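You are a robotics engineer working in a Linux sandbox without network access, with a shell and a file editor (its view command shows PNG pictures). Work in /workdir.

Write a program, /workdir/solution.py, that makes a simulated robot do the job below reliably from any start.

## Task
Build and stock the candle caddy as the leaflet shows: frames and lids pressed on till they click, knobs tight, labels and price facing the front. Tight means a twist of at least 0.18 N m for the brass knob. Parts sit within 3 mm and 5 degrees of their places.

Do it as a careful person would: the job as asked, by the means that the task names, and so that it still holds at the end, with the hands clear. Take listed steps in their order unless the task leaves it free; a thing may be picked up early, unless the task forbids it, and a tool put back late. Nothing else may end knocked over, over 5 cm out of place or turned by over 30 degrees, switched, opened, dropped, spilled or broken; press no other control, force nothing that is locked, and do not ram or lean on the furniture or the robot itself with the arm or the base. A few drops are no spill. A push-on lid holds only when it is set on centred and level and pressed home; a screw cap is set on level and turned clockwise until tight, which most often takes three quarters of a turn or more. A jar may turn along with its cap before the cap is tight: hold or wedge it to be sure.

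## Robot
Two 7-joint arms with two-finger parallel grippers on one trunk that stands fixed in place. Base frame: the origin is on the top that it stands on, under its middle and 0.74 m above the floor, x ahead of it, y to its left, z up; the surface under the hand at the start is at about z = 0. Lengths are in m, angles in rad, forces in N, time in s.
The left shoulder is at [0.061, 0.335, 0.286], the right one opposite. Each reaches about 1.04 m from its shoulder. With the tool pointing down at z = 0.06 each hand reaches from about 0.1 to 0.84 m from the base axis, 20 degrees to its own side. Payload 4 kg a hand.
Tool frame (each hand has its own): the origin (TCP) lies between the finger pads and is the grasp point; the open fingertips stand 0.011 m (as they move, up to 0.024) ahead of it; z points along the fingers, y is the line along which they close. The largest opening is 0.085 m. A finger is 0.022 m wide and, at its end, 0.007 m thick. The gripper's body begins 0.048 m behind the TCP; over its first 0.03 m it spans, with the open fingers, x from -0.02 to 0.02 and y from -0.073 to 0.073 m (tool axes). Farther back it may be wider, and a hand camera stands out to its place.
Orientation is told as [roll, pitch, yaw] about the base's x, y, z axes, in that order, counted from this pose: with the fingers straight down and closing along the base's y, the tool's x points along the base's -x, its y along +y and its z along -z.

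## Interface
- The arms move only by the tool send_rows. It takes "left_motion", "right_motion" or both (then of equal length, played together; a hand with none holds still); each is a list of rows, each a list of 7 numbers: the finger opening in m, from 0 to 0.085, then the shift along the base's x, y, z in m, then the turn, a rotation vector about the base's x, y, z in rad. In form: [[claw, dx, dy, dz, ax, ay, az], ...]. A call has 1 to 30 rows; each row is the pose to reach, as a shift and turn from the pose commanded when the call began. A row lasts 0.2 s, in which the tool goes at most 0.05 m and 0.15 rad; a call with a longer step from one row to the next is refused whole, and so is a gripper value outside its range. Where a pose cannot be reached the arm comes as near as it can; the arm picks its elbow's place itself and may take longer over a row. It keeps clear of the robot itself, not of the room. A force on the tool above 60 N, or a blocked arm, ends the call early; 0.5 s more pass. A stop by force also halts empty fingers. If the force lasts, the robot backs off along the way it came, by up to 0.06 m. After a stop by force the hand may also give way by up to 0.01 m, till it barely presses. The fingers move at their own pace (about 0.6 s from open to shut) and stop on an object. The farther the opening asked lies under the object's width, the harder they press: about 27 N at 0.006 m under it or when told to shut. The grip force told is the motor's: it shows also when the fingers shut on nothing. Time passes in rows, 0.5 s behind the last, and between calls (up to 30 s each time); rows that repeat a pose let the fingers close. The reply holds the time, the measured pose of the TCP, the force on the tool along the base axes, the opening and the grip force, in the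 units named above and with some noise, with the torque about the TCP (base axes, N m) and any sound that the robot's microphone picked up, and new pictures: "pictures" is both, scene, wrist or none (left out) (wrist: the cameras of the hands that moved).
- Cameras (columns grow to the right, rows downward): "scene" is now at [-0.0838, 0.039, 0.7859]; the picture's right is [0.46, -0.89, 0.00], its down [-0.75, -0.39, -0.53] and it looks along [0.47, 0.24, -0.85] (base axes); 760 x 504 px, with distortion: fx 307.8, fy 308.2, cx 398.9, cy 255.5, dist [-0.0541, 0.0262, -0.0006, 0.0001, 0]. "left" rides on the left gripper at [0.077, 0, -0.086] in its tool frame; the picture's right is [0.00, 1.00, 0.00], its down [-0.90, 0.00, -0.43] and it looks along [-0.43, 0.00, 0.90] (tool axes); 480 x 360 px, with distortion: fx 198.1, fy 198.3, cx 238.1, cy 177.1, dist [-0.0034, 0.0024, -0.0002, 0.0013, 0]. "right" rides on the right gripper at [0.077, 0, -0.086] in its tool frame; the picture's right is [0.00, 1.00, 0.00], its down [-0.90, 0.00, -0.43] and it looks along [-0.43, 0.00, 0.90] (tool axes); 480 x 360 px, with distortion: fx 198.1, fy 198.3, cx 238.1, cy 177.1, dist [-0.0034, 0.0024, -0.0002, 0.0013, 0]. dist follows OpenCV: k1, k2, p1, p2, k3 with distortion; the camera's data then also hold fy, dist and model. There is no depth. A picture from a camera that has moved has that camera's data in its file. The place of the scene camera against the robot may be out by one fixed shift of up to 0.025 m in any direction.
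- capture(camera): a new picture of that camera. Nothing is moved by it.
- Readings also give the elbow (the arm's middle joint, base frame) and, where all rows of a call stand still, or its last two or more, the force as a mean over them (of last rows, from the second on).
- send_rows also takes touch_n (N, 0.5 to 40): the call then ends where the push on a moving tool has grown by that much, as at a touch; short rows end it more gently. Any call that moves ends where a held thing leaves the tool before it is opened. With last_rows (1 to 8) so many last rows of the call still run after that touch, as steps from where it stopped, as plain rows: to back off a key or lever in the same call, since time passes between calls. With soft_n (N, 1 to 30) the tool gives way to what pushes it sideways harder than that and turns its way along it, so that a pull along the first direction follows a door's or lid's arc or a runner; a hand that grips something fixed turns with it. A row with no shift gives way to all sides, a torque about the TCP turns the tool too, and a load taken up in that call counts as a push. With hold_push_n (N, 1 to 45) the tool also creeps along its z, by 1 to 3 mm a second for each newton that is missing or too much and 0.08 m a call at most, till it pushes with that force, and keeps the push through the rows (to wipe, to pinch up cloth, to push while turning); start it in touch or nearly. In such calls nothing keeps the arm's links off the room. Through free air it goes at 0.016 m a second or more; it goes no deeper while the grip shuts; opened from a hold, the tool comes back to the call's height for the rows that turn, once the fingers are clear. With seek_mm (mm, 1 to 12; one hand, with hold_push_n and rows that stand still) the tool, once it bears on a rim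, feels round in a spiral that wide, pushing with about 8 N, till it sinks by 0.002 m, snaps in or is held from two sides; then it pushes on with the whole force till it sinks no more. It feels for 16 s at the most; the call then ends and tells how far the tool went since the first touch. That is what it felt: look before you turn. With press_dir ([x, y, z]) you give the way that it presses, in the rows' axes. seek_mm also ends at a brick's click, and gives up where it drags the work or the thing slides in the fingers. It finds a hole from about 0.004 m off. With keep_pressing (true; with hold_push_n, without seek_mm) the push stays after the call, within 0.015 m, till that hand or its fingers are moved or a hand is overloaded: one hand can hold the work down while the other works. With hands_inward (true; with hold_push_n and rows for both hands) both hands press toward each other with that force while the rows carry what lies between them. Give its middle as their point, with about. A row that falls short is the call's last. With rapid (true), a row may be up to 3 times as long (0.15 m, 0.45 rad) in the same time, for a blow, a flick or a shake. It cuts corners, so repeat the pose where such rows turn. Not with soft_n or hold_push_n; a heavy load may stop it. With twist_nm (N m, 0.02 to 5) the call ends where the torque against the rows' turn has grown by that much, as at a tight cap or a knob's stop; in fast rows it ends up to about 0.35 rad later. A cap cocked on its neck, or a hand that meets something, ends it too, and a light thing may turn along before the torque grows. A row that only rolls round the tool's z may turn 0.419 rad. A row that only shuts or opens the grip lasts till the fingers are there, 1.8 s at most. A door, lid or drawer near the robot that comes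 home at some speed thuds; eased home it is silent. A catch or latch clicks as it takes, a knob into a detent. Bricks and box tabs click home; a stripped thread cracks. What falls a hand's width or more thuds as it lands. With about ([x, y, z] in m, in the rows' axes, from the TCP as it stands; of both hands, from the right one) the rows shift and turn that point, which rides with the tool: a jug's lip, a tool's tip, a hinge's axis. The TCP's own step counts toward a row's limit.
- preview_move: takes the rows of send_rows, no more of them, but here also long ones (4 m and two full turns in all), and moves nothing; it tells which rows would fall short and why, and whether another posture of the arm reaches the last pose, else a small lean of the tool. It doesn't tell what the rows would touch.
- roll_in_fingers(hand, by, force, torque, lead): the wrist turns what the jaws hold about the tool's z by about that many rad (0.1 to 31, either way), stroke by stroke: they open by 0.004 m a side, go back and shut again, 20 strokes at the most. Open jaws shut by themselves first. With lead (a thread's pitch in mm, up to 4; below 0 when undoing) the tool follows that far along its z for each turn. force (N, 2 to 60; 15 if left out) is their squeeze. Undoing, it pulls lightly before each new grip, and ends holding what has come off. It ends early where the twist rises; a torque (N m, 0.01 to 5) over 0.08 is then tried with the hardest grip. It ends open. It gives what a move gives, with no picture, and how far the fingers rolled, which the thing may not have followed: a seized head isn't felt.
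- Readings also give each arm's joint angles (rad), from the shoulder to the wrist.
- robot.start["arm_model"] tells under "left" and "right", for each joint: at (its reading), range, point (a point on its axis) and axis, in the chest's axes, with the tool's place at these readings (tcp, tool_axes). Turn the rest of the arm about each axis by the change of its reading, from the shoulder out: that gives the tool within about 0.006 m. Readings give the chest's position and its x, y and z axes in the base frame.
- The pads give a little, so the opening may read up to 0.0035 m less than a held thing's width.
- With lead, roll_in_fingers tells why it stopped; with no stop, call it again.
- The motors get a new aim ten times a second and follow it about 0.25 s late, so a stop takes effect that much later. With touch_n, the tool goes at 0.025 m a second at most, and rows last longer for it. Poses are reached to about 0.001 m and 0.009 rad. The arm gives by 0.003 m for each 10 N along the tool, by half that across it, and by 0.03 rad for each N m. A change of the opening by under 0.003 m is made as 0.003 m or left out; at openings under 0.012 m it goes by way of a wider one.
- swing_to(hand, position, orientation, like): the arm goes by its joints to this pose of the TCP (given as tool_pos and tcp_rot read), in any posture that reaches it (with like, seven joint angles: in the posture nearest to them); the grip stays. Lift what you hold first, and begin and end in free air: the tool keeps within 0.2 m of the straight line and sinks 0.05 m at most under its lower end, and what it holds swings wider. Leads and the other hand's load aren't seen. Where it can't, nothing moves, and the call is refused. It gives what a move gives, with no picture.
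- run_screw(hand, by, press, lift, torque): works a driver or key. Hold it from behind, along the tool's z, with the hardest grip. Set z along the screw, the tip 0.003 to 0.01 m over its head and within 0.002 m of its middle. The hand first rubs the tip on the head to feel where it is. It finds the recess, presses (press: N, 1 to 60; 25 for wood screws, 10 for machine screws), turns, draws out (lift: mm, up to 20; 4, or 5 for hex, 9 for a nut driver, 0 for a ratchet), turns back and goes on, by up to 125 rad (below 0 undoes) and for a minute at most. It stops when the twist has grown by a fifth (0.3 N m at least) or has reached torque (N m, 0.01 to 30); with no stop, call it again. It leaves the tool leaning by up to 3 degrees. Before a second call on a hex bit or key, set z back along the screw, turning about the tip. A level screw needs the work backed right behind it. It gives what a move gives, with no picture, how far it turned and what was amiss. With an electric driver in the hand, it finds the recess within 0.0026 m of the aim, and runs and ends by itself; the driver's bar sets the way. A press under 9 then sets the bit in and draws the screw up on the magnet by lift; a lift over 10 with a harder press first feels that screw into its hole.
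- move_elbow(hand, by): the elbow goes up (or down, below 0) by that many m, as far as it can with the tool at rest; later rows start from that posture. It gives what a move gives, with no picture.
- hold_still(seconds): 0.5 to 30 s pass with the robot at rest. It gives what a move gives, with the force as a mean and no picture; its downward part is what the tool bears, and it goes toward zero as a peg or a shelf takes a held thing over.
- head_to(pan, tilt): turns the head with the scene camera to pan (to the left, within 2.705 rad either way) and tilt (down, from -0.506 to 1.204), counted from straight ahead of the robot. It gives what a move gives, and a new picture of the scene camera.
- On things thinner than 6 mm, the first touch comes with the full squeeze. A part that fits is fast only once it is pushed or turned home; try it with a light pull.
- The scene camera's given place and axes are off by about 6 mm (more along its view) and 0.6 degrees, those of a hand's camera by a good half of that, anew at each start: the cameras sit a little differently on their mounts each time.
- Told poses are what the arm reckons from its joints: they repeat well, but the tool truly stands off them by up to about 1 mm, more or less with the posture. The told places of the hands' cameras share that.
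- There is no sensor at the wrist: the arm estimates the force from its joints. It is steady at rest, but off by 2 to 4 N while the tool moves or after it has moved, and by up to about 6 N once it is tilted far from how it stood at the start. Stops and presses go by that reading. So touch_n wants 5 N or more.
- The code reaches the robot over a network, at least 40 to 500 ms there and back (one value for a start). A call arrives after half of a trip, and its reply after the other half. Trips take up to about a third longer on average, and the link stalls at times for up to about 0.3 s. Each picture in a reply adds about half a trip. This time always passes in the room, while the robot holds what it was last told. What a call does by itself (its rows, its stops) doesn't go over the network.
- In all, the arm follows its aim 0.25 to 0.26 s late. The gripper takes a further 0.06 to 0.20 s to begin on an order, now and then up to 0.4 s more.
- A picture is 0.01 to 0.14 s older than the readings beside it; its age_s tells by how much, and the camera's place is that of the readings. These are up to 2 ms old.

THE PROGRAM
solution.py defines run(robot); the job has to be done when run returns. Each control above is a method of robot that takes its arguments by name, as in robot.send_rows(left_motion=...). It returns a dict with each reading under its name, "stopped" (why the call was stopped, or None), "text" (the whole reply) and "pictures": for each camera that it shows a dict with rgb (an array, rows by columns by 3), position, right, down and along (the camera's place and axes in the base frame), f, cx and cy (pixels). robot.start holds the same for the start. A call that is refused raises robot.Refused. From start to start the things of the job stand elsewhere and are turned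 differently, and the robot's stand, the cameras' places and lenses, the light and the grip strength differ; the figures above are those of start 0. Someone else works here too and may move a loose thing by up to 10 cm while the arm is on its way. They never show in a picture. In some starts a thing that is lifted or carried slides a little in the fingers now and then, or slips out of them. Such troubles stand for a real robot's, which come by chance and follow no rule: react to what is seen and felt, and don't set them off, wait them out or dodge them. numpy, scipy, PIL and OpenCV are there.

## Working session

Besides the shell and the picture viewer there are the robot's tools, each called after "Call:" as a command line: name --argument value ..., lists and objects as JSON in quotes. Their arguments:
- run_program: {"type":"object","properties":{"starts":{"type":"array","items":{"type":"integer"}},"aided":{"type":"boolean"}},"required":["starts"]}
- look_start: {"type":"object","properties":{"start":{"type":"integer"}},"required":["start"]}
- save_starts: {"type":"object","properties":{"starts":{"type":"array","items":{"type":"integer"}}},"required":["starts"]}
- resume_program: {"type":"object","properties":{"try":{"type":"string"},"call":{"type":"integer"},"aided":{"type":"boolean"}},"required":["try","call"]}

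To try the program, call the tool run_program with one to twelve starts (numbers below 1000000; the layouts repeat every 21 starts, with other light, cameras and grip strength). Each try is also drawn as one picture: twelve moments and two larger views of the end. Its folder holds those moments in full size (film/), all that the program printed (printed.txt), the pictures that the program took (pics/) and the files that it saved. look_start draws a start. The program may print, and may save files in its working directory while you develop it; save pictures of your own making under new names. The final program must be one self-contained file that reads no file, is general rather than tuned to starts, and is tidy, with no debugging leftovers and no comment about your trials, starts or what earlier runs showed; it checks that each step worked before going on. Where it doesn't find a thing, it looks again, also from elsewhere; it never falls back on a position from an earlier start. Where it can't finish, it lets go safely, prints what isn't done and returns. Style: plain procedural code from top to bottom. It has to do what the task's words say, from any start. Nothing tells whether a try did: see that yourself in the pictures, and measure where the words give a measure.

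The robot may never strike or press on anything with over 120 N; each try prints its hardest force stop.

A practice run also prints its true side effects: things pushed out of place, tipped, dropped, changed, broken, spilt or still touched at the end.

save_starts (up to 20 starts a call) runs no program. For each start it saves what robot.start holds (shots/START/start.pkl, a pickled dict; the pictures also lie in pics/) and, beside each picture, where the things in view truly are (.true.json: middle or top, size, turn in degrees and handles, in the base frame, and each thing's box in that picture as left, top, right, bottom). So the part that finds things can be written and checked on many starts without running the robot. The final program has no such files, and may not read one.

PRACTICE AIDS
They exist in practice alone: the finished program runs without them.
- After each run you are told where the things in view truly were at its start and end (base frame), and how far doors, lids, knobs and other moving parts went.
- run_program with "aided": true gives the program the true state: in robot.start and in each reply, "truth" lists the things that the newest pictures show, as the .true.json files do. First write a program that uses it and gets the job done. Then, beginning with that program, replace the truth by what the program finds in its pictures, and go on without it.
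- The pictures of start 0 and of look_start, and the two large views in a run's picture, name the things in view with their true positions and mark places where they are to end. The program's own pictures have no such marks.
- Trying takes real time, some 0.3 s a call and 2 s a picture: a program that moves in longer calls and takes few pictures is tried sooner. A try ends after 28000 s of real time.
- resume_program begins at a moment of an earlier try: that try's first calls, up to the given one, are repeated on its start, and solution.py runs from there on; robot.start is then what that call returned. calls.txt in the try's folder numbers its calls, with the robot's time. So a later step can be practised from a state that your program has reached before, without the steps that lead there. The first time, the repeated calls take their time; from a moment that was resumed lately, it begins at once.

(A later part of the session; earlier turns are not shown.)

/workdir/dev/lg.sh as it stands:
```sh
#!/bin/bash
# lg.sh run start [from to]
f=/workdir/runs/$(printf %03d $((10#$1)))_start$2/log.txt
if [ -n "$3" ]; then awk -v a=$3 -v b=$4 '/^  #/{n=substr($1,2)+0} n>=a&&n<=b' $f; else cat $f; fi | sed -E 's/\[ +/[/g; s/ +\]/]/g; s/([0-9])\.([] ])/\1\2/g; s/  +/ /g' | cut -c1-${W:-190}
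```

Call:
run_program --starts '[7,8,9,10,11,12,13,14,15,16,17,18]' --aided true

```text
start 7: the program ran to its end; ended at 1271 s after 505 calls; force stops 0; side effects: none; picture: runs/027_start7/film.png
truly, at the start (base frame, m): caddy base middle [0.37, 0.24, 0.018], turned 94.0 degrees; upper tier middle [0.555, 0.257, 0.014], turned 99.0 degrees; wooden handle bar middle [0.232, 0.228, 0.008], turned 104.0 degrees; small brown candle middle [0.445, 0.456, 0.031], turned -89.0 degrees; small green candle middle [0.458, 0.556, 0.031], turned 45.0 degrees; small brown candle middle [0.318, 0.701, 0.031], turned -44.0 degrees; small green candle middle [0.271, 0.505, 0.031], turned 101.0 degrees; small brown candle middle [0.354, 0.574, 0.031], turned 173.0 degrees; chalk price sign middle [0.557, 0.619, 0.023], turned 59.0 degrees; end frame middle [0.303, -0.16, 0.131], turned 117.0 degrees; brass knob middle [0.596, 0.455, 0.012], turned 111.0 degrees; end frame middle [0.262, -0.08, 0.131], turned 117.0 degrees; brass knob middle [0.544, 0.462, 0.012], turned 69.0 degrees; small candle lid middle [0.491, 0.05, 0.009], turned 94.0 degrees; small candle lid middle [0.568, -0.063, 0.009], turned 49.0 degrees; small candle lid middle [0.543, -0.188, 0.009], turned 95.0 degrees
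truly, at the end (base frame, m): caddy base middle [0.37, 0.239, 0.018], turned 94.0 degrees; upper tier middle [0.363, 0.239, 0.142], turned 94.0 degrees; wooden handle bar middle [0.364, 0.239, 0.242], turned 94.0 degrees; small brown candle middle [0.369, 0.153, 0.043], turned 93.0 degrees; small green candle middle [0.363, 0.238, 0.043], turned 94.0 degrees; small brown candle middle [0.366, 0.191, 0.162], turned -85.0 degrees; small green candle middle [0.36, 0.29, 0.162], turned -82.0 degrees; small brown candle middle [0.357, 0.323, 0.043], turned 94.0 degrees; chalk price sign middle [0.421, 0.243, 0.025], turned 94.0 degrees; end frame middle [0.353, 0.384, 0.137], turned -86.0 degrees; brass knob middle [0.353, 0.384, 0.262], turned 97.0 degrees; end frame middle [0.374, 0.094, 0.137], turned 94.0 degrees; brass knob middle [0.374, 0.094, 0.262], turned 10.0 degrees; small candle lid middle [0.363, 0.238, 0.077], turned 99.0 degrees; small candle lid middle [0.357, 0.323, 0.077], turned 79.0 degrees; small candle lid middle [0.366, 0.191, 0.196], turned 123.0 degrees
The caddy is built and stocked.

start 8: the program ran to its end; ended at 1220 s after 487 calls; force stops 0; side effects: none; picture: runs/027_start8/film.png
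truly, at the start (base frame, m): caddy base middle [0.356, 0.227, 0.018], turned 90.0 degrees; upper tier middle [0.551, 0.293, 0.014], turned 88.0 degrees; wooden handle bar middle [0.181, 0.273, 0.008], turned 90.0 degrees; small brown candle middle [0.443, 0.49, 0.031], turned 150.0 degrees; small green candle middle [0.434, 0.573, 0.031], turned 48.0 degrees; small brown candle middle [0.453, 0.664, 0.031], turned 78.0 degrees; small green candle middle [0.232, 0.536, 0.031], turned 94.0 degrees; small brown candle middle [0.333, 0.518, 0.031], turned 169.0 degrees; chalk price sign middle [0.526, 0.695, 0.023], turned 101.0 degrees; end frame middle [0.195, -0.064, 0.131], turned 82.0 degrees; brass knob middle [0.53, 0.482, 0.012], turned 91.0 degrees; end frame middle [0.208, 0.025, 0.131], turned 82.0 degrees; brass knob middle [0.526, 0.561, 0.012], turned -129.0 degrees; small candle lid middle [0.462, 0.13, 0.009], turned 101.0 degrees; small candle lid middle [0.501, 0.056, 0.009], turned 81.0 degrees; small candle lid middle [0.566, -0.065, 0.009], turned 110.0 degrees
truly, at the end (base frame, m): caddy base middle [0.356, 0.227, 0.018], turned 90.0 degrees; upper tier middle [0.35, 0.226, 0.142], turned 90.0 degrees; wooden handle bar middle [0.35, 0.226, 0.242], turned 90.0 degrees; small brown candle middle [0.35, 0.142, 0.043], turned 90.0 degrees; small green candle middle [0.348, 0.227, 0.043], turned 90.0 degrees; small brown candle middle [0.349, 0.277, 0.162], turned 90.0 degrees; small green candle middle [0.351, 0.178, 0.162], turned 88.0 degrees; small brown candle middle [0.349, 0.312, 0.043], turned 91.0 degrees; chalk price sign middle [0.407, 0.226, 0.025], turned 90.0 degrees; end frame middle [0.348, 0.372, 0.137], turned 90.0 degrees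; brass knob middle [0.35, 0.082, 0.262], turned 7.0 degrees; end frame middle [0.35, 0.082, 0.137], turned 90.0 degrees; brass knob middle [0.348, 0.372, 0.262], turned -169.0 degrees; small candle lid middle [0.35, 0.142, 0.077], turned 100.0 degrees; small candle lid middle [0.349, 0.312, 0.077], turned 104.0 degrees; small candle lid middle [0.349, 0.277, 0.196], turned 133.0 degrees
The caddy is built and stocked.

start 9: the program ran to its end; ended at 1738 s after 820 calls; force stops 0; side effects: none; picture: runs/027_start9/film.png
truly, at the start (base frame, m): caddy base middle [0.356, 0.222, 0.018], turned -100.0 degrees; upper tier middle [0.51, 0.236, 0.014], turned 90.0 degrees; wooden handle bar middle [0.171, 0.199, 0.008], turned 86.0 degrees; small brown candle middle [0.375, 0.44, 0.031], turned 125.0 degrees; small green candle middle [0.392, 0.529, 0.031], turned 52.0 degrees; small brown candle middle [0.405, 0.649, 0.031], turned 67.0 degrees; small green candle middle [0.253, 0.444, 0.031], turned 77.0 degrees; small brown candle middle [0.244, 0.541, 0.031], turned 115.0 degrees; chalk price sign middle [0.501, 0.583, 0.023], turned 120.0 degrees; end frame middle [0.246, -0.194, 0.131], turned 114.0 degrees; brass knob middle [0.535, 0.429, 0.012], turned 96.0 degrees; end frame middle [0.209, -0.111, 0.131], turned 114.0 degrees; brass knob middle [0.486, 0.439, 0.012], turned 67.0 degrees; small candle lid middle [0.51, -0.007, 0.009], turned 98.0 degrees; small candle lid middle [0.525, -0.11, 0.009], turned 102.0 degrees; small candle lid middle [0.427, -0.224, 0.009], turned 83.0 degrees
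truly, at the end (base frame, m): caddy base middle [0.356, 0.221, 0.018], turned -100.0 degrees; upper tier middle [0.363, 0.22, 0.142], turned 80.0 degrees; wooden handle bar middle [0.363, 0.22, 0.242], turned 80.0 degrees; small brown candle middle [0.378, 0.304, 0.043], turned -99.0 degrees; small green candle middle [0.365, 0.221, 0.043], turned -99.0 degrees; small brown candle middle [0.357, 0.17, 0.162], turned -102.0 degrees; small green candle middle [0.374, 0.269, 0.162], turned -99.0 degrees; small brown candle middle [0.349, 0.137, 0.043], turned -100.0 degrees; chalk price sign middle [0.306, 0.23, 0.025], turned -101.0 degrees; end frame middle [0.339, 0.078, 0.137], turned 80.0 degrees; brass knob middle [0.339, 0.078, 0.262], turned 21.0 degrees; end frame middle [0.388, 0.363, 0.137], turned -101.0 degrees; brass knob middle [0.388, 0.363, 0.262], turned 36.0 degrees; small candle lid middle [0.365, 0.221, 0.077], turned 109.0 degrees; small candle lid middle [0.374, 0.269, 0.196], turned 135.0 degrees; small candle lid middle [0.357, 0.169, 0.196], turned 92.0 degrees
Trying again: the lid is not where it was
Trying again: the knob does not go into its place
Trying again: the knob does not go into its place
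Trying again: the frame is not where it was
Trying again: the frame is not where it was
Trying again: the frame is not where it was
The caddy is built and stocked.

start 10: the program ran to its end; ended at 1034 s after 501 calls; force stops 0; side effects: none; picture: runs/027_start10/film.png
truly, at the start (base frame, m): caddy base middle [0.297, 0.232, 0.018], turned 80.0 degrees; upper tier middle [0.449, 0.277, 0.014], turned 92.0 degrees; wooden handle bar middle [0.161, 0.358, 0.008], turned -88.0 degrees; small brown candle middle [0.342, 0.488, 0.031], turned 136.0 degrees; small green candle middle [0.315, 0.57, 0.031], turned 59.0 degrees; small brown candle middle [0.356, 0.686, 0.031], turned 116.0 degrees; small green candle middle [0.262, 0.451, 0.031], turned 62.0 degrees; small brown candle middle [0.232, 0.581, 0.031], turned 143.0 degrees; chalk price sign middle [0.477, 0.678, 0.023], turned 59.0 degrees; end frame middle [0.248, -0.095, 0.131], turned 119.0 degrees; brass knob middle [0.463, 0.481, 0.012], turned -115.0 degrees; end frame middle [0.204, -0.016, 0.131], turned 119.0 degrees; brass knob middle [0.493, 0.576, 0.012], turned 119.0 degrees; small candle lid middle [0.457, 0.056, 0.009], turned 77.0 degrees; small candle lid middle [0.427, -0.045, 0.009], turned 98.0 degrees; small candle lid middle [0.445, -0.192, 0.009], turned 86.0 degrees
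truly, at the end (base frame, m): caddy base middle [0.297, 0.232, 0.018], turned 80.0 degrees; upper tier middle [0.29, 0.234, 0.142], turned 81.0 degrees; wooden handle bar middle [0.161, 0.358, 0.008], turned -88.0 degrees; small brown candle middle [0.275, 0.149, 0.043], turned 81.0 degrees; small green candle middle [0.3, 0.282, 0.162], turned -99.0 degrees; small brown candle middle [0.283, 0.184, 0.162], turned -98.0 degrees; small green candle middle [0.29, 0.234, 0.043], turned 80.0 degrees; small brown candle middle [0.304, 0.317, 0.043], turned 84.0 degrees; chalk price sign middle [0.477, 0.678, 0.023], turned 59.0 degrees; end frame middle [0.315, 0.376, 0.137], turned -100.0 degrees; brass knob middle [0.463, 0.481, 0.012], turned -115.0 degrees; end frame middle [0.266, 0.091, 0.137], turned 80.0 degrees; brass knob middle [0.493, 0.576, 0.012], turned 119.0 degrees; small candle lid middle [0.29, 0.234, 0.077], turned 89.0 degrees; small candle lid middle [0.304, 0.317, 0.077], turned 159.0 degrees; small candle lid middle [0.283, 0.184, 0.196], turned 121.0 degrees
Trying again: the green candle is not where it was
Trying again: the green candle does not sit right
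Trying again: the right hand fell short
Trying again: the right hand fell short
Trying again: the right hand fell short
Trying again: the right hand fell short
Trying again: the right hand fell short
Trying again: the right hand fell short
Trying again: the right hand fell short
Trying again: the right hand fell short
Trying again: the right hand fell short
Trying again: the right hand fell short
Trying again: the right hand fell short
Trying again: the right hand fell short
Stopped: the right hand fell short. Not done: handle bar, left knob, right knob, price sign.
While taking the right hand clear: the right hand fell short

start 11: the program ran to its end; ended at 3217 s after 1457 calls; force stops 0; side effects: none; picture: runs/027_start11/film.png
truly, at the start (base frame, m): caddy base middle [0.344, 0.206, 0.018], turned -79.0 degrees; upper tier middle [0.516, 0.232, 0.014], turned 95.0 degrees; wooden handle bar middle [0.205, 0.206, 0.008], turned 82.0 degrees; small brown candle middle [0.386, 0.424, 0.031], turned 137.0 degrees; small green candle middle [0.367, 0.584, 0.031], turned 41.0 degrees; small brown candle middle [0.394, 0.673, 0.031], turned 76.0 degrees; small green candle middle [0.279, 0.463, 0.031], turned 88.0 degrees; small brown candle middle [0.25, 0.554, 0.031], turned 165.0 degrees; chalk price sign middle [0.531, 0.683, 0.023], turned 85.0 degrees; end frame middle [0.262, -0.114, 0.131], turned 75.0 degrees; brass knob middle [0.482, 0.482, 0.012], turned 69.0 degrees; end frame middle [0.286, -0.027, 0.131], turned 75.0 degrees; brass knob middle [0.451, 0.571, 0.012], turned 119.0 degrees; small candle lid middle [0.539, 0.024, 0.009], turned 95.0 degrees; small candle lid middle [0.476, -0.051, 0.009], turned 85.0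 degrees; small candle lid middle [0.441, -0.194, 0.009], turned 78.0 degrees
truly, at the end (base frame, m): caddy base middle [0.344, 0.206, 0.018], turned -79.0 degrees; upper tier middle [0.516, 0.232, 0.014], turned 95.0 degrees; wooden handle bar middle [0.205, 0.206, 0.008], turned 82.0 degrees; small brown candle middle [0.335, 0.291, 0.043], turned -76.0 degrees; small green candle middle [0.351, 0.208, 0.043], turned -78.0 degrees; small brown candle middle [0.394, 0.673, 0.031], turned 76.0 degrees; small green candle middle [0.279, 0.463, 0.031], turned 88.0 degrees; small brown candle middle [0.309, 0.547, 0.024], turned 84.0 degrees; chalk price sign middle [0.531, 0.683, 0.023], turned 85.0 degrees; end frame middle [0.262, -0.114, 0.131], turned 75.0 degrees; brass knob middle [0.482, 0.482, 0.012], turned 69.0 degrees; end frame middle [0.286, -0.027, 0.131], turned 75.0 degrees; brass knob middle [0.451, 0.571, 0.012], turned 119.0 degrees; small candle lid middle [0.539, 0.024, 0.009], turned 95.0 degrees; small candle lid middle [0.476, -0.051, 0.009], turned 85.0 degrees; small candle lid middle [0.441, -0.194, 0.009], turned 78.0 degrees
Trying again: the brown candle has slipped out
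Trying again: the brown candle has slipped out
solution.py:1692: UserWarning: Gimbal lock detected. Setting third angle to zero since it is not possible to uniquely determine all angles.
  inner=_G[name]; _G[name]=lambda *a,**k: f(inner,*a,**k)
Trying again: the brown candle is nowhere to be seen
Trying again: the brown candle is nowhere to be seen
Trying again: the brown candle is nowhere to be seen
Trying again: the brown candle is nowhere to be seen
Trying again: the brown candle is nowhere to be seen
Trying again: the brown candle is nowhere to be seen
Trying again: the brown candle is nowhere to be seen
Trying again: the brown candle is nowhere to be seen
Trying again: the brown candle is nowhere to be seen
Trying again: the brown candle is nowhere to be seen
Stopped: the brown candle is nowhere to be seen. Not done: right lower candle, left lower lid, middle lower lid, right lower lid, left frame, right frame, upper tier, left upper candle, right upper candle, left upper lid, right upper lid, handle bar, left knob, right knob, price sign.

start 12: the program ran to its end; ended at 1358 s after 573 calls; force stops 0; side effects: none; picture: runs/027_start12/film.png
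truly, at the start (base frame, m): caddy base middle [0.403, 0.223, 0.018], turned 96.0 degrees; upper tier middle [0.549, 0.275, 0.014], turned 89.0 degrees; wooden handle bar middle [0.233, 0.236, 0.008], turned 84.0 degrees; small brown candle middle [0.434, 0.487, 0.031], turned 136.0 degrees; small green candle middle [0.458, 0.58, 0.031], turned 177.0 degrees; small brown candle middle [0.406, 0.675, 0.031], turned 117.0 degrees; small green candle middle [0.333, 0.514, 0.031], turned 81.0 degrees; small brown candle middle [0.319, 0.656, 0.031], turned 171.0 degrees; chalk price sign middle [0.569, 0.688, 0.023], turned 111.0 degrees; end frame middle [0.329, -0.088, 0.131], turned 119.0 degrees; brass knob middle [0.502, 0.465, 0.012], turned 98.0 degrees; end frame middle [0.285, -0.01, 0.131], turned 119.0 degrees; brass knob middle [0.527, 0.574, 0.012], turned 71.0 degrees; small candle lid middle [0.528, 0.035, 0.009], turned 95.0 degrees; small candle lid middle [0.563, -0.062, 0.009], turned -175.0 degrees; small candle lid middle [0.454, -0.189, 0.009], turned -150.0 degrees
truly, at the end (base frame, m): caddy base middle [0.403, 0.222, 0.018], turned 97.0 degrees; upper tier middle [0.395, 0.22, 0.142], turned 97.0 degrees; wooden handle bar middle [0.396, 0.221, 0.242], turned 97.0 degrees; small brown candle middle [0.407, 0.137, 0.043], turned 97.0 degrees; small green candle middle [0.391, 0.268, 0.162], turned -83.0 degrees; small brown candle middle [0.402, 0.168, 0.162], turned -83.0 degrees; small green candle middle [0.398, 0.221, 0.043], turned 96.0 degrees; small brown candle middle [0.386, 0.306, 0.043], turned 96.0 degrees; chalk price sign middle [0.453, 0.229, 0.025], turned 97.0 degrees; end frame middle [0.38, 0.366, 0.137], turned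 97.0 degrees; brass knob middle [0.413, 0.077, 0.262], turned 20.0 degrees; end frame middle [0.413, 0.077, 0.137], turned 96.0 degrees; brass knob middle [0.38, 0.366, 0.262], turned 41.0 degrees; small candle lid middle [0.398, 0.221, 0.077], turned 102.0 degrees; small candle lid middle [0.391, 0.268, 0.196], turned -145.0 degrees; small candle lid middle [0.402, 0.168, 0.196], turned -121.0 degrees
Trying again: the sign does not go into its place
The caddy is built and stocked.

start 13: the program ran to its end; ended at 1358 s after 734 calls; force stops 0; side effects: none; picture: runs/027_start13/film.png
truly, at the start (base frame, m): caddy base middle [0.288, 0.211, 0.018], turned -81.0 degrees; upper tier middle [0.463, 0.222, 0.014], turned 83.0 degrees; wooden handle bar middle [0.157, 0.223, 0.008], turned 83.0 degrees; small brown candle middle [0.324, 0.483, 0.031], turned 157.0 degrees; small green candle middle [0.336, 0.577, 0.031], turned 42.0 degrees; small brown candle middle [0.336, 0.659, 0.031], turned 117.0 degrees; small green candle middle [0.192, 0.519, 0.031], turned 56.0 degrees; small brown candle middle [0.229, 0.644, 0.031], turned 9.0 degrees; chalk price sign middle [0.458, 0.686, 0.023], turned 95.0 degrees; end frame middle [0.194, -0.128, 0.131], turned 86.0 degrees; brass knob middle [0.467, 0.488, 0.012], turned 86.0 degrees; end frame middle [0.2, -0.038, 0.131], turned 86.0 degrees; brass knob middle [0.427, 0.581, 0.012], turned 7.0 degrees; small candle lid middle [0.438, 0.017, 0.009], turned 88.0 degrees; small candle lid middle [0.443, -0.063, 0.009], turned 102.0 degrees; small candle lid middle [0.375, -0.188, 0.009], turned 148.0 degrees
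truly, at the end (base frame, m): caddy base middle [0.288, 0.211, 0.018], turned -81.0 degrees; upper tier middle [0.463, 0.222, 0.014], turned 83.0 degrees; wooden handle bar middle [0.157, 0.223, 0.008], turned 83.0 degrees; small brown candle middle [0.282, 0.295, 0.043], turned -81.0 degrees; small green candle middle [0.298, 0.52, 0.024], turned -43.0 degrees; small brown candle middle [0.336, 0.659, 0.031], turned 117.0 degrees; small green candle middle [0.192, 0.519, 0.031], turned 56.0 degrees; chalk price sign middle [0.458, 0.686, 0.023], turned 95.0 degrees; end frame middle [0.194, -0.128, 0.131], turned 86.0 degrees; brass knob middle [0.467, 0.488, 0.012], turned 86.0 degrees; end frame middle [0.2, -0.038, 0.131], turned 86.0 degrees; brass knob middle [0.427, 0.581, 0.012], turned 7.0 degrees; small candle lid middle [0.438, 0.017, 0.009], turned 88.0 degrees; small candle lid middle [0.443, -0.063, 0.009], turned 102.0 degrees; small candle lid middle [0.375, -0.188, 0.009], turned 148.0 degrees; small candle lid middle [0.342, -0.04, 0.009], turned 93.0 degrees
Trying again: the brown candle does not sit right
Trying again: the brown candle does not sit right
Trying again: the brown candle does not sit right
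Trying again: the green candle has slipped out
Trying again: the green candle has slipped out
Trying again: the green candle has slipped out
solution.py:1692: UserWarning: Gimbal lock detected. Setting third angle to zero since it is not possible to uniquely determine all angles.
  inner=_G[name]; _G[name]=lambda *a,**k: f(inner,*a,**k)
Trying again: the green candle is nowhere to be seen
Trying again: the green candle is nowhere to be seen
Trying again: the green candle is nowhere to be seen
Trying again: the green candle is nowhere to be seen
Trying again: the green candle is nowhere to be seen
Trying again: the left hand fell short
Trying again: the left hand fell short
Trying again: the left hand fell short
Trying again: the left hand fell short
Stopped: the left hand fell short. Not done: middle lower candle, right lower candle, left lower lid, middle lower lid, right lower lid, left frame, right frame, upper tier, left upper candle, right upper candle, left upper lid, right upper lid, handle bar, left knob, right knob, price sign.

start 14: the program ran to its end; ended at 1298 s after 487 calls; force stops 0; side effects: none; picture: runs/027_start14/film.png
truly, at the start (base frame, m): caddy base middle [0.322, 0.238, 0.018], turned 92.0 degrees; upper tier middle [0.494, 0.296, 0.014], turned 82.0 degrees; wooden handle bar middle [0.203, 0.291, 0.008], turned 99.0 degrees; small brown candle middle [0.396, 0.493, 0.031], turned 101.0 degrees; small green candle middle [0.386, 0.578, 0.031], turned 44.0 degrees; small brown candle middle [0.394, 0.7, 0.031], turned 121.0 degrees; small green candle middle [0.255, 0.516, 0.031], turned -36.0 degrees; chalk price sign middle [0.545, 0.684, 0.023], turned 90.0 degrees; end frame middle [0.176, -0.079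, 0.131], turned 113.0 degrees; brass knob middle [0.498, 0.5, 0.012], turned 123.0 degrees; end frame middle [0.141, 0.004, 0.131], turned 113.0 degrees; brass knob middle [0.524, 0.562, 0.012], turned 91.0 degrees; small candle lid middle [0.519, 0.085, 0.009], turned 59.0 degrees; small candle lid middle [0.519, -0.044, 0.009], turned 91.0 degrees; small candle lid middle [0.501, -0.124, 0.009], turned 125.0 degrees; small candle lid middle [0.318, -0.077, 0.009], turned 12.0 degrees
truly, at the end (base frame, m): caddy base middle [0.322, 0.238, 0.018], turned 92.0 degrees; upper tier middle [0.315, 0.238, 0.142], turned 91.0 degrees; wooden handle bar middle [0.315, 0.238, 0.242], turned 92.0 degrees; small brown candle middle [0.318, 0.153, 0.043], turned 92.0 degrees; small green candle middle [0.315, 0.187, 0.162], turned 92.0 degrees; small brown candle middle [0.311, 0.289, 0.162], turned 91.0 degrees; small green candle middle [0.314, 0.237, 0.043], turned 92.0 degrees; small brown candle middle [0.312, 0.324, 0.043], turned 92.0 degrees; chalk price sign middle [0.372, 0.241, 0.025], turned 93.0 degrees; end frame middle [0.311, 0.383, 0.137], turned -88.0 degrees; brass knob middle [0.319, 0.093, 0.262], turned 40.0 degrees; end frame middle [0.319, 0.093, 0.137], turned 92.0 degrees; brass knob middle [0.311, 0.383, 0.262], turned 53.0 degrees; small candle lid middle [0.314, 0.237, 0.077], turned 58.0 degrees; small candle lid middle [0.315, 0.187, 0.196], turned 115.0 degrees; small candle lid middle [0.311, 0.289, 0.196], turned 148.0 degrees
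The caddy is built and stocked.

start 15: the program ran to its end; ended at 1910 s after 938 calls; force stops 0; side effects: none; picture: runs/027_start15/film.png
truly, at the start (base frame, m): caddy base middle [0.393, 0.266, 0.018], turned 95.0 degrees; upper tier middle [0.559, 0.29, 0.014], turned 95.0 degrees; wooden handle bar middle [0.229, 0.248, 0.008], turned 90.0 degrees; small brown candle middle [0.429, 0.477, 0.031], turned 128.0 degrees; small green candle middle [0.437, 0.58, 0.031], turned 58.0 degrees; small brown candle middle [0.45, 0.661, 0.031], turned -164.0 degrees; small green candle middle [0.201, 0.483, 0.031], turned 90.0 degrees; small brown candle middle [0.281, 0.627, 0.031], turned 166.0 degrees; chalk price sign middle [0.558, 0.618, 0.023], turned 66.0 degrees; end frame middle [0.292, -0.143, 0.131], turned 100.0 degrees; brass knob middle [0.496, 0.509, 0.012], turned 102.0 degrees; end frame middle [0.277, -0.054, 0.131], turned 100.0 degrees; brass knob middle [0.582, 0.514, 0.012], turned -14.0 degrees; small candle lid middle [0.572, 0.019, 0.009], turned 87.0 degrees; small candle lid middle [0.542, -0.053, 0.009], turned 72.0 degrees; small candle lid middle [0.463, -0.216, 0.009], turned 61.0 degrees
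truly, at the end (base frame, m): caddy base middle [0.395, 0.258, 0.018], turned 95.0 degrees; upper tier middle [0.411, 0.256, 0.139], turned 102.0 degrees; wooden handle bar middle [0.418, 0.254, 0.239], turned 104.0 degrees; small brown candle middle [0.396, 0.174, 0.043], turned 95.0 degrees; small green candle middle [0.388, 0.258, 0.043], turned 95.0 degrees; small brown candle middle [0.417, 0.254, 0.162], turned 73.0 degrees; small green candle middle [0.434, 0.172, 0.153], turned 152.0 degrees; small brown candle middle [0.38, 0.342, 0.043], turned 96.0 degrees; chalk price sign middle [0.558, 0.618, 0.023], turned 66.0 degrees; end frame middle [0.378, 0.398, 0.138], turned 95.0 degrees; brass knob middle [0.456, 0.112, 0.255], turned 103.0 degrees; end frame middle [0.44, 0.115, 0.129], turned 97.0 degrees; brass knob middle [0.582, 0.514, 0.012], turned -14.0 degrees; small candle lid middle [0.388, 0.258, 0.077], turned 114.0 degrees; small candle lid middle [0.429, 0.205, 0.16], turned 159.0 degrees; small candle lid middle [0.423, 0.249, 0.195], turned 87.0 degrees
Trying again: the knob does not come tight
Trying again: the frame is not where it was
Trying again: the knob has slipped out
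Trying again: the knob is nowhere to be seen
solution.py:1692: UserWarning: Gimbal lock detected. Setting third angle to zero since it is not possible to uniquely determine all angles.
  inner=_G[name]; _G[name]=lambda *a,**k: f(inner,*a,**k)
Trying again: the knob is nowhere to be seen
Trying again: the knob is nowhere to be seen
Trying again: the knob is nowhere to be seen
Trying again: the knob is nowhere to be seen
Trying again: the knob is nowhere to be seen
Trying again: the knob is nowhere to be seen
Trying again: the knob is nowhere to be seen
Trying again: the knob is nowhere to be seen
Stopped: the knob is nowhere to be seen. Not done: left knob, right knob, price sign.

start 16: the program ran to its end; ended at 1084 s after 479 calls; force stops 0; side effects: none; picture: runs/027_start16/film.png
truly, at the start (base frame, m): caddy base middle [0.433, 0.224, 0.018], turned 82.0 degrees; upper tier middle [0.577, 0.223, 0.014], turned 95.0 degrees; wooden handle bar middle [0.248, 0.312, 0.008], turned 93.0 degrees; small brown candle middle [0.455, 0.434, 0.031], turned 126.0 degrees; small green candle middle [0.445, 0.536, 0.031], turned 57.0 degrees; small brown candle middle [0.457, 0.694, 0.031], turned 100.0 degrees; small green candle middle [0.325, 0.465, 0.031], turned 70.0 degrees; small brown candle middle [0.38, 0.639, 0.031], turned 73.0 degrees; chalk price sign middle [0.561, 0.624, 0.023], turned 72.0 degrees; end frame middle [0.287, -0.088, 0.131], turned 130.0 degrees; brass knob middle [0.528, 0.513, 0.012], turned 111.0 degrees; end frame middle [0.23, -0.019, 0.131], turned 130.0 degrees; brass knob middle [0.584, 0.455, 0.012], turned -16.0 degrees; small candle lid middle [0.575, 0.014, 0.009], turned 78.0 degrees; small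 candle lid middle [0.562, -0.063, 0.009], turned 104.0 degrees; small candle lid middle [0.539, -0.173, 0.009], turned 100.0 degrees
truly, at the end (base frame, m): caddy base middle [0.433, 0.224, 0.018], turned 82.0 degrees; upper tier middle [0.577, 0.223, 0.014], turned 95.0 degrees; wooden handle bar middle [0.248, 0.312, 0.008], turned 93.0 degrees; small brown candle middle [0.532, 0.436, 0.024], turned 50.0 degrees; small green candle middle [0.445, 0.536, 0.031], turned 57.0 degrees; small brown candle middle [0.457, 0.694, 0.031], turned 100.0 degrees; small green candle middle [0.325, 0.465, 0.031], turned 70.0 degrees; small brown candle middle [0.38, 0.639, 0.031], turned 73.0 degrees; chalk price sign middle [0.561, 0.624, 0.023], turned 72.0 degrees; end frame middle [0.287, -0.088, 0.131], turned 130.0 degrees; brass knob middle [0.528, 0.513, 0.012], turned 111.0 degrees; end frame middle [0.23, -0.019, 0.131], turned 130.0 degrees; brass knob middle [0.584, 0.455, 0.012], turned -16.0 degrees; small candle lid middle [0.575, 0.014, 0.009], turned 78.0 degrees; small candle lid middle [0.562, -0.063, 0.009], turned 104.0 degrees; small candle lid middle [0.539, -0.173, 0.009], turned 100.0 degrees
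Trying again: the brown candle has slipped out
Trying again: the brown candle has slipped out
solution.py:1692: UserWarning: Gimbal lock detected. Setting third angle to zero since it is not possible to uniquely determine all angles.
  inner=_G[name]; _G[name]=lambda *a,**k: f(inner,*a,**k)
Trying again: the brown candle is nowhere to be seen
Trying again: the brown candle is nowhere to be seen
Trying again: the brown candle is nowhere to be seen
Trying again: the left hand fell short
Trying again: the left hand fell short
Trying again: the left hand fell short
Trying again: the left hand fell short
Trying again: the left hand fell short
Trying again: the left hand fell short
Trying again: the left hand fell short
Stopped: the left hand fell short. Not done: left lower candle, middle lower candle, right lower candle, left lower lid, middle lower lid, right lower lid, left frame, right frame, upper tier, left upper candle, right upper candle, left upper lid, right upper lid, handle bar, left knob, right knob, price sign.

start 17: the program ran to its end; ended at 1831 s after 894 calls; force stops 6, the hardest at 76 N; side effects: none; picture: runs/027_start17/film.png
truly, at the start (base frame, m): caddy base middle [0.41, 0.238, 0.018], turned 94.0 degrees; upper tier middle [0.569, 0.303, 0.014], turned -91.0 degrees; wooden handle bar middle [0.254, 0.232, 0.008], turned 83.0 degrees; small brown candle middle [0.438, 0.45, 0.031], turned 138.0 degrees; small green candle middle [0.459, 0.548, 0.031], turned 22.0 degrees; small brown candle middle [0.367, 0.699, 0.031], turned 146.0 degrees; small green candle middle [0.313, 0.466, 0.031], turned 26.0 degrees; small brown candle middle [0.37, 0.615, 0.031], turned 135.0 degrees; chalk price sign middle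 [0.459, 0.722, 0.023], turned 66.0 degrees; end frame middle [0.319, -0.126, 0.131], turned 95.0 degrees; brass knob middle [0.526, 0.492, 0.012], turned 99.0 degrees; end frame middle [0.311, -0.036, 0.131], turned 95.0 degrees; brass knob middle [0.577, 0.516, 0.012], turned -3.0 degrees; small candle lid middle [0.582, 0.015, 0.009], turned 95.0 degrees; small candle lid middle [0.53, -0.081, 0.009], turned 90.0 degrees; small candle lid middle [0.532, -0.165, 0.009], turned 123.0 degrees
truly, at the end (base frame, m): caddy base middle [0.411, 0.238, 0.018], turned 94.0 degrees; upper tier middle [0.403, 0.236, 0.142], turned -86.0 degrees; wooden handle bar middle [0.404, 0.236, 0.242], turned 94.0 degrees; small brown candle middle [0.41, 0.153, 0.043], turned 94.0 degrees; small green candle middle [0.399, 0.286, 0.162], turned -86.0 degrees; small brown candle middle [0.406, 0.185, 0.162], turned -83.0 degrees; small green candle middle [0.403, 0.236, 0.043], turned 94.0 degrees; small brown candle middle [0.397, 0.322, 0.043], turned 94.0 degrees; chalk price sign middle [0.459, 0.722, 0.023], turned 66.0 degrees; end frame middle [0.394, 0.382, 0.137], turned 94.0 degrees; brass knob middle [0.414, 0.093, 0.262], turned 9.0 degrees; end frame middle [0.414, 0.093, 0.137], turned 94.0 degrees; brass knob middle [0.573, 0.469, 0.014], turned -13.0 degrees; small candle lid middle [0.403, 0.236, 0.077], turned 99.0 degrees; small candle lid middle [0.399, 0.286, 0.196], turned 138.0 degrees; small candle lid middle [0.406, 0.185, 0.196], turned 153.0 degrees
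Trying again: the tier has slipped out
Trying again: the tier has slipped out
Trying again: the knob has slipped out
Trying again: stopped in row 6 (left hand): the force on the tool passed its limit at 62 N (the readings are from after the stop); the commanded pose is now the measured one
Trying again: the knob is nowhere to be seen
Trying again: the knob is nowhere to be seen
Trying again: the knob is nowhere to be seen
Trying again: stopped in row 9 (left hand): the force on the tool passed its limit at 68 N (the readings are from after the stop); the commanded pose is now the measured one
Trying again: stopped in row 21 (left hand): the force on the tool passed its limit at 69 N (the readings are from after the stop); the commanded pose is now the measured one
Trying again: the knob is nowhere to be seen
Trying again: stopped in row 4 (left hand): the force on the tool passed its limit at 60 N (the readings are from after the stop); the commanded pose is now the measured one
Trying again: stopped in row 21 (left hand): the force on the tool passed its limit at 76 N (the readings are from after the stop); the commanded pose is now the measured one
Trying again: the knob is nowhere to be seen
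Trying again: stopped in row 5 (left hand): the force on the tool passed its limit at 64 N (the readings are from after the stop); the commanded pose is now the measured one
Stopped: stopped in row 5 (left hand): the force on the tool passed its limit at 64 N (the readings are from after the stop); the commanded pose is now the measured one. Not done: right knob, price sign.

start 18: the program ran to its end; ended at 1457 s after 568 calls; force stops 0; side effects: none; picture: runs/027_start18/film.png
truly, at the start (base frame, m): caddy base middle [0.355, 0.26, 0.018], turned -82.0 degrees; upper tier middle [0.492, 0.376, 0.014], turned 92.0 degrees; wooden handle bar middle [0.189, 0.257, 0.008], turned -69.0 degrees; small brown candle middle [0.346, 0.498, 0.031], turned 40.0 degrees; small green candle middle [0.335, 0.586, 0.031], turned -2.0 degrees; small brown candle middle [0.342, 0.691, 0.031], turned 103.0 degrees; small green candle middle [0.194, 0.49, 0.031], turned 174.0 degrees; small brown candle middle [0.188, 0.599, 0.031], turned 131.0 degrees; chalk price sign middle [0.473, 0.667, 0.023], turned 90.0 degrees; end frame middle [0.162, -0.057, 0.131], turned 85.0 degrees; brass knob middle [0.423, 0.464, 0.012], turned 97.0 degrees; end frame middle [0.17, 0.033, 0.131], turned 85.0 degrees; brass knob middle [0.408, 0.581, 0.012], turned 52.0 degrees; small candle lid middle [0.485, 0.033, 0.009], turned 76.0 degrees; small candle lid middle [0.482, -0.056, 0.009], turned 83.0 degrees; small candle lid middle [0.433, -0.144, 0.009], turned 62.0 degrees
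truly, at the end (base frame, m): caddy base middle [0.355, 0.26, 0.018], turned -82.0 degrees; upper tier middle [0.362, 0.261, 0.142], turned 98.0 degrees; wooden handle bar middle [0.362, 0.26, 0.242], turned -82.0 degrees; small brown candle middle [0.35, 0.343, 0.043], turned -82.0 degrees; small green candle middle [0.363, 0.261, 0.043], turned -81.0 degrees; small brown candle middle [0.354, 0.31, 0.162], turned 98.0 degrees; small green candle middle [0.369, 0.212, 0.162], turned 98.0 degrees; small brown candle middle [0.373, 0.177, 0.043], turned -80.0 degrees; chalk price sign middle [0.305, 0.252, 0.025], turned -82.0 degrees; end frame middle [0.382, 0.117, 0.137], turned 97.0 degrees; brass knob middle [0.342, 0.405, 0.262], turned 63.0 degrees; end frame middle [0.342, 0.405, 0.137], turned 98.0 degrees; brass knob middle [0.382, 0.117, 0.262], turned -28.0 degrees; small candle lid middle [0.35, 0.343, 0.077], turned 108.0 degrees; small candle lid middle [0.373, 0.177, 0.077], turned 93.0 degrees; small candle lid middle [0.354, 0.31, 0.196], turned 116.0 degrees
Trying again: the brown candle does not sit right
Trying again: the brown candle is not where it was
The caddy is built and stocked.
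```

```bash
cd /workdir; grep -c "KEYS\|CRASH" runs/027_start*/log.txt; for s in 11 13 16; do echo "=== $s"; grep -n "MISHAP" runs/027_start$s/log.txt | head -8 | cut -c1-200; done
```

```text
runs/027_start10/log.txt:0
runs/027_start11/log.txt:0
runs/027_start12/log.txt:0
runs/027_start13/log.txt:0
runs/027_start14/log.txt:0
runs/027_start15/log.txt:0
runs/027_start16/log.txt:0
runs/027_start17/log.txt:0
runs/027_start18/log.txt:0
runs/027_start7/log.txt:0
runs/027_start8/log.txt:0
runs/027_start9/log.txt:0
=== 11
164:!!! MISHAP ('the brown candle has slipped out',) call 129 follow < glide < rise < fetch < take_up < bring < install < act < persist < run
167:!!! MISHAP ('the brown candle has slipped out',) call 130 follow < travel < put_back < recover < persist < run
253:!!! MISHAP ('the brown candle is nowhere to be seen',) call 272 search < recover < persist < run
323:!!! MISHAP ('the brown candle is nowhere to be seen',) call 392 search < recover < persist < run
399:!!! MISHAP ('the brown candle is nowhere to be seen',) call 522 search < recover < persist < run
471:!!! MISHAP ('the brown candle is nowhere to be seen',) call 633 search < recover < persist < run
556:!!! MISHAP ('the brown candle is nowhere to be seen',) call 774 search < recover < persist < run
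637:!!! MISHAP ('the brown candle is nowhere to be seen',) call 913 search < recover < persist < run
=== 13
111:!!! MISHAP ('the brown candle does not sit right',) call 96 inspect < install < act < persist < run
144:!!! MISHAP ('the brown candle does not sit right',) call 120 inspect < install < act < persist < run
172:!!! MISHAP ('the brown candle does not sit right',) call 140 inspect < install < act < persist < run
222:!!! MISHAP ('the green candle has slipped out',) call 174 follow < glide < rise < fetch < take_up < bring < install < act < persist < run
225:!!! MISHAP ('the green candle has slipped out',) call 175 follow < travel < put_back < recover < persist < run
228:!!! MISHAP ('the green candle has slipped out',) call 176 follow < travel < put_back < recover < persist < run
274:!!! MISHAP ('the green candle is nowhere to be seen',) call 250 search < recover < persist < run
316:!!! MISHAP ('the green candle is nowhere to be seen',) call 321 search < recover < persist < run
=== 16
94:!!! MISHAP ('the brown candle has slipped out',) call 85 follow < glide < rise < fetch < take_up < bring < install < act < persist < run
97:!!! MISHAP ('the brown candle has slipped out',) call 86 follow < travel < put_back < recover < persist < run
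157:!!! MISHAP ('the brown candle is nowhere to be seen',) call 189 search < recover < persist < run
219:!!! MISHAP ('the brown candle is nowhere to be seen',) call 291 search < recover < persist < run
281:!!! MISHAP ('the brown candle is nowhere to be seen',) call 393 search < recover < persist < run
321:!!! MISHAP ('the left hand fell short',) call 441 follow < travel < views_round < examine < search < recover < persist < run
343:!!! MISHAP ('the left hand fell short',) call 467 follow < travel < views_round < examine < search < recover < persist < run
349:!!! MISHAP ('the left hand fell short',) call 469 follow < travel < views_round < search < recover < persist < run
```

```bash
cd /workdir; dev/lg.sh 27 11 124 150 | head -32; echo; dev/lg.sh 27 13 170 178; echo; dev/lg.sh 27 16 80 88
```

```text
 #124 t248 l 5 {'touch_n': 6} p[250.5 553.5 51.5] F[1 -2 1] gap62.9 sw48 q7 -0.19
 #125 t249 l 1 p[250.5 553.5 51.4] F[0 -1 1] gap62.9 sw48 q7 -0.18
 #126 t251 l 1 p[250.4 553.9 51.6] F[1 -1 -1] gap46.6 sw50 q7 -0.19
 fit@128 brown candle q0.98 n103 x1 moved [-0.7 0.1 0] [-0 -0 0] at [250.9 553.7 -0] ERR 0.9 -0.3 -0.0 yaw -0.2 tilt 0
 #129 t254 l 4 p[250.3 554 111.6] F[1 -1 -1] gap24.4 sw52 q7 -0.36 STOP the held thing left the tool; the commanded p
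!!! MISHAP ('the brown candle has slipped out',) call 129 follow < glide < rise < fetch < take_up < bring < install < act < persist < run
 - put_back
 #130 t255 l 2 p[250.6 554 131.6] F[1 -2 -2] gap0.0 sw48 q7 -0.41
!!! MISHAP ('the brown candle has slipped out',) call 130 follow < travel < put_back < recover < persist < run
 #131 t256 l 3 p[250.1 553.8 181.3] F[0 -2 -2] gap0.0 sw29 q7 -0.55
 - search
 #132 t258 l 6 p[250.4 620.4 308.4] F[0 -2 0] gap0.0 sw24 q7 -0.48
 fit@134 brown candle NONE q0.00 n0 x17 moved [0 0 0] [0 0 0] at [250.9 553.7 -0] ERR -58.1 6.7 4.0 yaw 80.8 tilt 90
 - examine brown candle 6 [343.2 544 23.4] [-180 90 0]
 #135 t262 l 8 p[312.2 577.8 138.7] F[2 -3 -0] gap0.0 sw81 q7 -0.21
 #138 t268 l 17 p[280.7 530.4 138.7] F[2 -1 0] gap0.0 sw56 q7 -1.78
 #141 t274 l 21 p[320.5 532.2 139] F[-0 -2 -0] gap0.0 sw67 q7 0.02
 #142 t277 l 12 p[343.7 530.3 139.2] F[1 -1 -0] gap0.0 sw24 q7 0.76
 examined@144 (1, 0) q0.56 n160 | (0, 0) q0.05 n12 -> None 25s
 - examine brown candle 5 [296 556 0] [0 0 0]
 #145 t288 l 2 p[327.5 542.3 147] F[1 -1 -2] gap0.0 sw24 q7 0.81
 #148 t293 l 17 p[296.2 589.9 147.7] F[1 -3 -1] gap0.0 sw85 q7 -0.17

 #170 t338 l 1 p[335.5 576.8 51] F[-0 1 -1] gap62.8 sw8 q7 1.38
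 #171 t339 l 1 p[335.5 576.9 51] F[0 1 -1] gap46.8 sw8 q7 1.38
 fit@173 green candle q0.88 n96 x5 moved [0.3 0.7 0] [-0 -0 0] at [334.9 577.6 0] ERR -1.1 0.6 0.0 yaw 1.6 tilt 0
 #174 t342 l 3 p[335.2 576.6 111.8] F[1 1 -2] gap37.6 sw7 q7 1.35
!!! MISHAP ('the green candle has slipped out',) call 174 follow < glide < rise < fetch < take_up < bring < install < act < persist < run
 - put_back
 #175 t342 l 2 p[335.2 576.6 111.7] F[0 1 -2] gap21.2 sw7 q7 1.35 STOP the held thing left the tool; the commanded p
!!! MISHAP ('the green candle has slipped out',) call 175 follow < travel < put_back < recover < persist < run
 - put_back
 #176 t343 l 2 p[335.6 576.4 131] F[-1 -0 -2] gap0.0 sw7 q7 1.34
!!! MISHAP ('the green candle has slipped out',) call 176 follow < travel < put_back < recover < persist < run
 #177 t345 l 3 p[335.7 576.8 181.8] F[-1 -0 -3] gap0.0 sw4 q7 1.33
 - search
 #178 t346 l 6 p[397 551.8 309.1] F[-1 -1 -2] gap0.0 sw1 q7 1.00
 fit@180 green candle NONE q0.00 n0 x17 moved [0 0 0] [0 0 0] at [334.9 577.6 0] ERR 36.9 57.6 9.0 yaw 86.6 tilt 90
 - examine green candle 3 [316.9 539.2 23.4] [132 90 0]

 #81 t173 l 5 {'touch_n': 6} p[455.1 433.5 51.5] F[-0 1 2] gap63.2 sw14 q7 -0.26
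 #82 t175 l 1 p[455.3 433.5 51.7] F[0 0 2] gap46.7 sw15 q7 -0.26
 fit@84 brown candle q0.72 n125 x5 moved [-0.4 0.4 0] [-0 0 -0] at [454.4 433.3 0] ERR -0.6 0.3 0.0 yaw 0.8 tilt 0
 #85 t178 l 4 p[455.1 433.7 111.6] F[-2 -1 1] gap14.9 sw15 q7 -0.28 STOP the held thing left the tool; the commanded p
!!! MISHAP ('the brown candle has slipped out',) call 85 follow < glide < rise < fetch < take_up < bring < install < act < persist < run
 - put_back
 #86 t180 l 2 p[455.5 433.7 131.6] F[-1 -0 0] gap0.0 sw15 q7 -0.29
!!! MISHAP ('the brown candle has slipped out',) call 86 follow < travel < put_back < recover < persist < run
 #87 t181 l 3 p[455.5 434.1 182.3] F[-0 -0 1] gap0.0 sw13 q7 -0.30
 - search
 #88 t183 l 6 p[502.1 480.7 308.7] F[-2 -1 3] gap0.0 sw17 q7 -0.38
 fit@90 brown candle NONE q0.00 n0 x17 moved [0 0 0] [0 0 0] at [454.4 433.3 0] ERR -77.6 -2.7 8.0 yaw 76.8 tilt 90
 - examine brown candle 6 [557.3 417.6 23.4] [-144 90 0]
```

```bash
cd /workdir; grep -n "set_gap(hand" bak/src_2000/70_handle.py; grep -n "SQUEEZE" bak/src_2000/*.py | head; for f in runs/0{1,2}*_start*/log.txt; do grep -B1 -A7 -m1 "slipped out" $f | grep -E "slipped|fit@|gap" | head -6 | sed -E 's/\[ +/[/g; s/ +\]/]/g; s/  +/ /g; s/follow <.*//; s/sw-?[0-9]+ q7 [-0-9.]+//; s/; the comm.*//' | cut -c1-130 | sed "s#^#$(dirname $f | cut -d/ -f2) #"; done | grep -v "^027_start1[136]"
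```

```text
38:    width = set_gap(hand, max(0, how.width - 0.012))
41:        set_gap(hand, opening)
024_start0  #334 t517 l 4 p[280.1 519.8 111.7] F[-1. -1. -1.] gap35.6 q3 0.41 q7 0.73 STOP stopped in row 4 (left hand): the held thing left 
024_start0 !!! MISHAP ('the green candle has slipped out',) call 334 
024_start0  #335 t519 l 7 p[342. 545.4 308.2] F[-1. -0. -0.] gap35.6 q3 0.46 q7 0.32
024_start0  fit@337 green candle q0.94 n33 x1 moved [-6.4 3.4 -0.] [-0. 0. -26.] at [278.5 512.5 -0.] ERR -0.5 -1.5 -0.0 yaw 0.9 tilt 0
024_start0  #338 t522 l 7 p[293.7 519.5 144.4] F[-0. -1. 1.] gap35.6 q3 0.42 q7 0.40
024_start0  fit@340 green candle q0.99 n74 x1 moved [0.7 0. -0.] [-0. 0. 0.] at [278.3 513.2 -0.] ERR -0.7 -0.8 -0.0 yaw 0.9 tilt 0
025_start1  #224 t425 l 5 p[268.3 -122.7 300.6] F[-2. -1. -2.] gap5.6 
025_start1 !!! MISHAP ('the frame has slipped out',) call 224 
025_start1  #225 t426 l 3 p[242.9 -185.2 307.2] F[-2. 0. -1.] gap5.6 
025_start1  fit@227 frame NONE q0.32 n36 x17 moved [-14.4 5.5 0.] [-0. -0. 83.] at [260.2 -136. 0.] ERR 17.2 50.0 -48.0 yaw 15.1 tilt 0
025_start4  #214 t399 l 5 p[245.8 -24.2 301.] F[-1. -0. -0.] gap4.0  STOP the held thing left the tool
025_start4 !!! MISHAP ('the frame has slipped out',) call 214 
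025_start4  #215 t400 l 3 p[246. -91.8 308.1] F[-1. 1. -1.] gap4.0 
025_start4  fit@217 frame q0.99 n71 x1 moved [4.7 -0.6 0.] [-0. 0. 2.] at [246.8 -20. 0.] ERR -0.2 3.0 -6.0 yaw -0.1 tilt 0
025_start4  #218 t403 l 3 p[247.1 -20.1 294.6] F[-1. 0. -1.] gap31.9 
027_start15  #441 t1068 l 7 p[402.6 299.9 319.3] F[-1. -0. 3.] gap0.0  STOP the held thing left the tool
027_start15 !!! MISHAP ('the knob has slipped out',) call 441 
027_start15  #442 t1069 l 3 p[402.1 300.3 369.4] F[-0. 0. 1.] gap0.0 
027_start15  #443 t1070 l 3 p[393.3 332.6 308.5] F[-1. -0. 1.] gap0.0 
027_start15  fit@445 base q0.57 n33 x17 moved [-8.3 -1.1 -0.] [0. 0. 6.] at [388.6 256.8 -0.] ERR 0.6 -0.6 -0.0 yaw 0.1 tilt 0
027_start15  #446 t1075 l 1 p[403.5 366.6 307.9] F[-0. -0. 1.] gap0.0 
027_start17  #265 t463 l 7 p[568. 303.6 117.9] F[-1. 1. -1.] gap13.3  STOP the held thing left the tool
027_start17 !!! MISHAP ('the tier has slipped out',) call 265 
027_start17  #266 t464 l 3 p[568.1 303.6 174.6] F[-0. -0. -2.] gap0.0 
027_start17 !!! MISHAP ('the tier has slipped out',) call 266 
027_start17  #267 t466 l 3 p[567.4 303.7 224.2] F[-2. 0. -1.] gap0.0 
027_start17  #268 t467 l 5 p[567.2 236.7 308.4] F[0. 1. -0.] gap0.0 
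```

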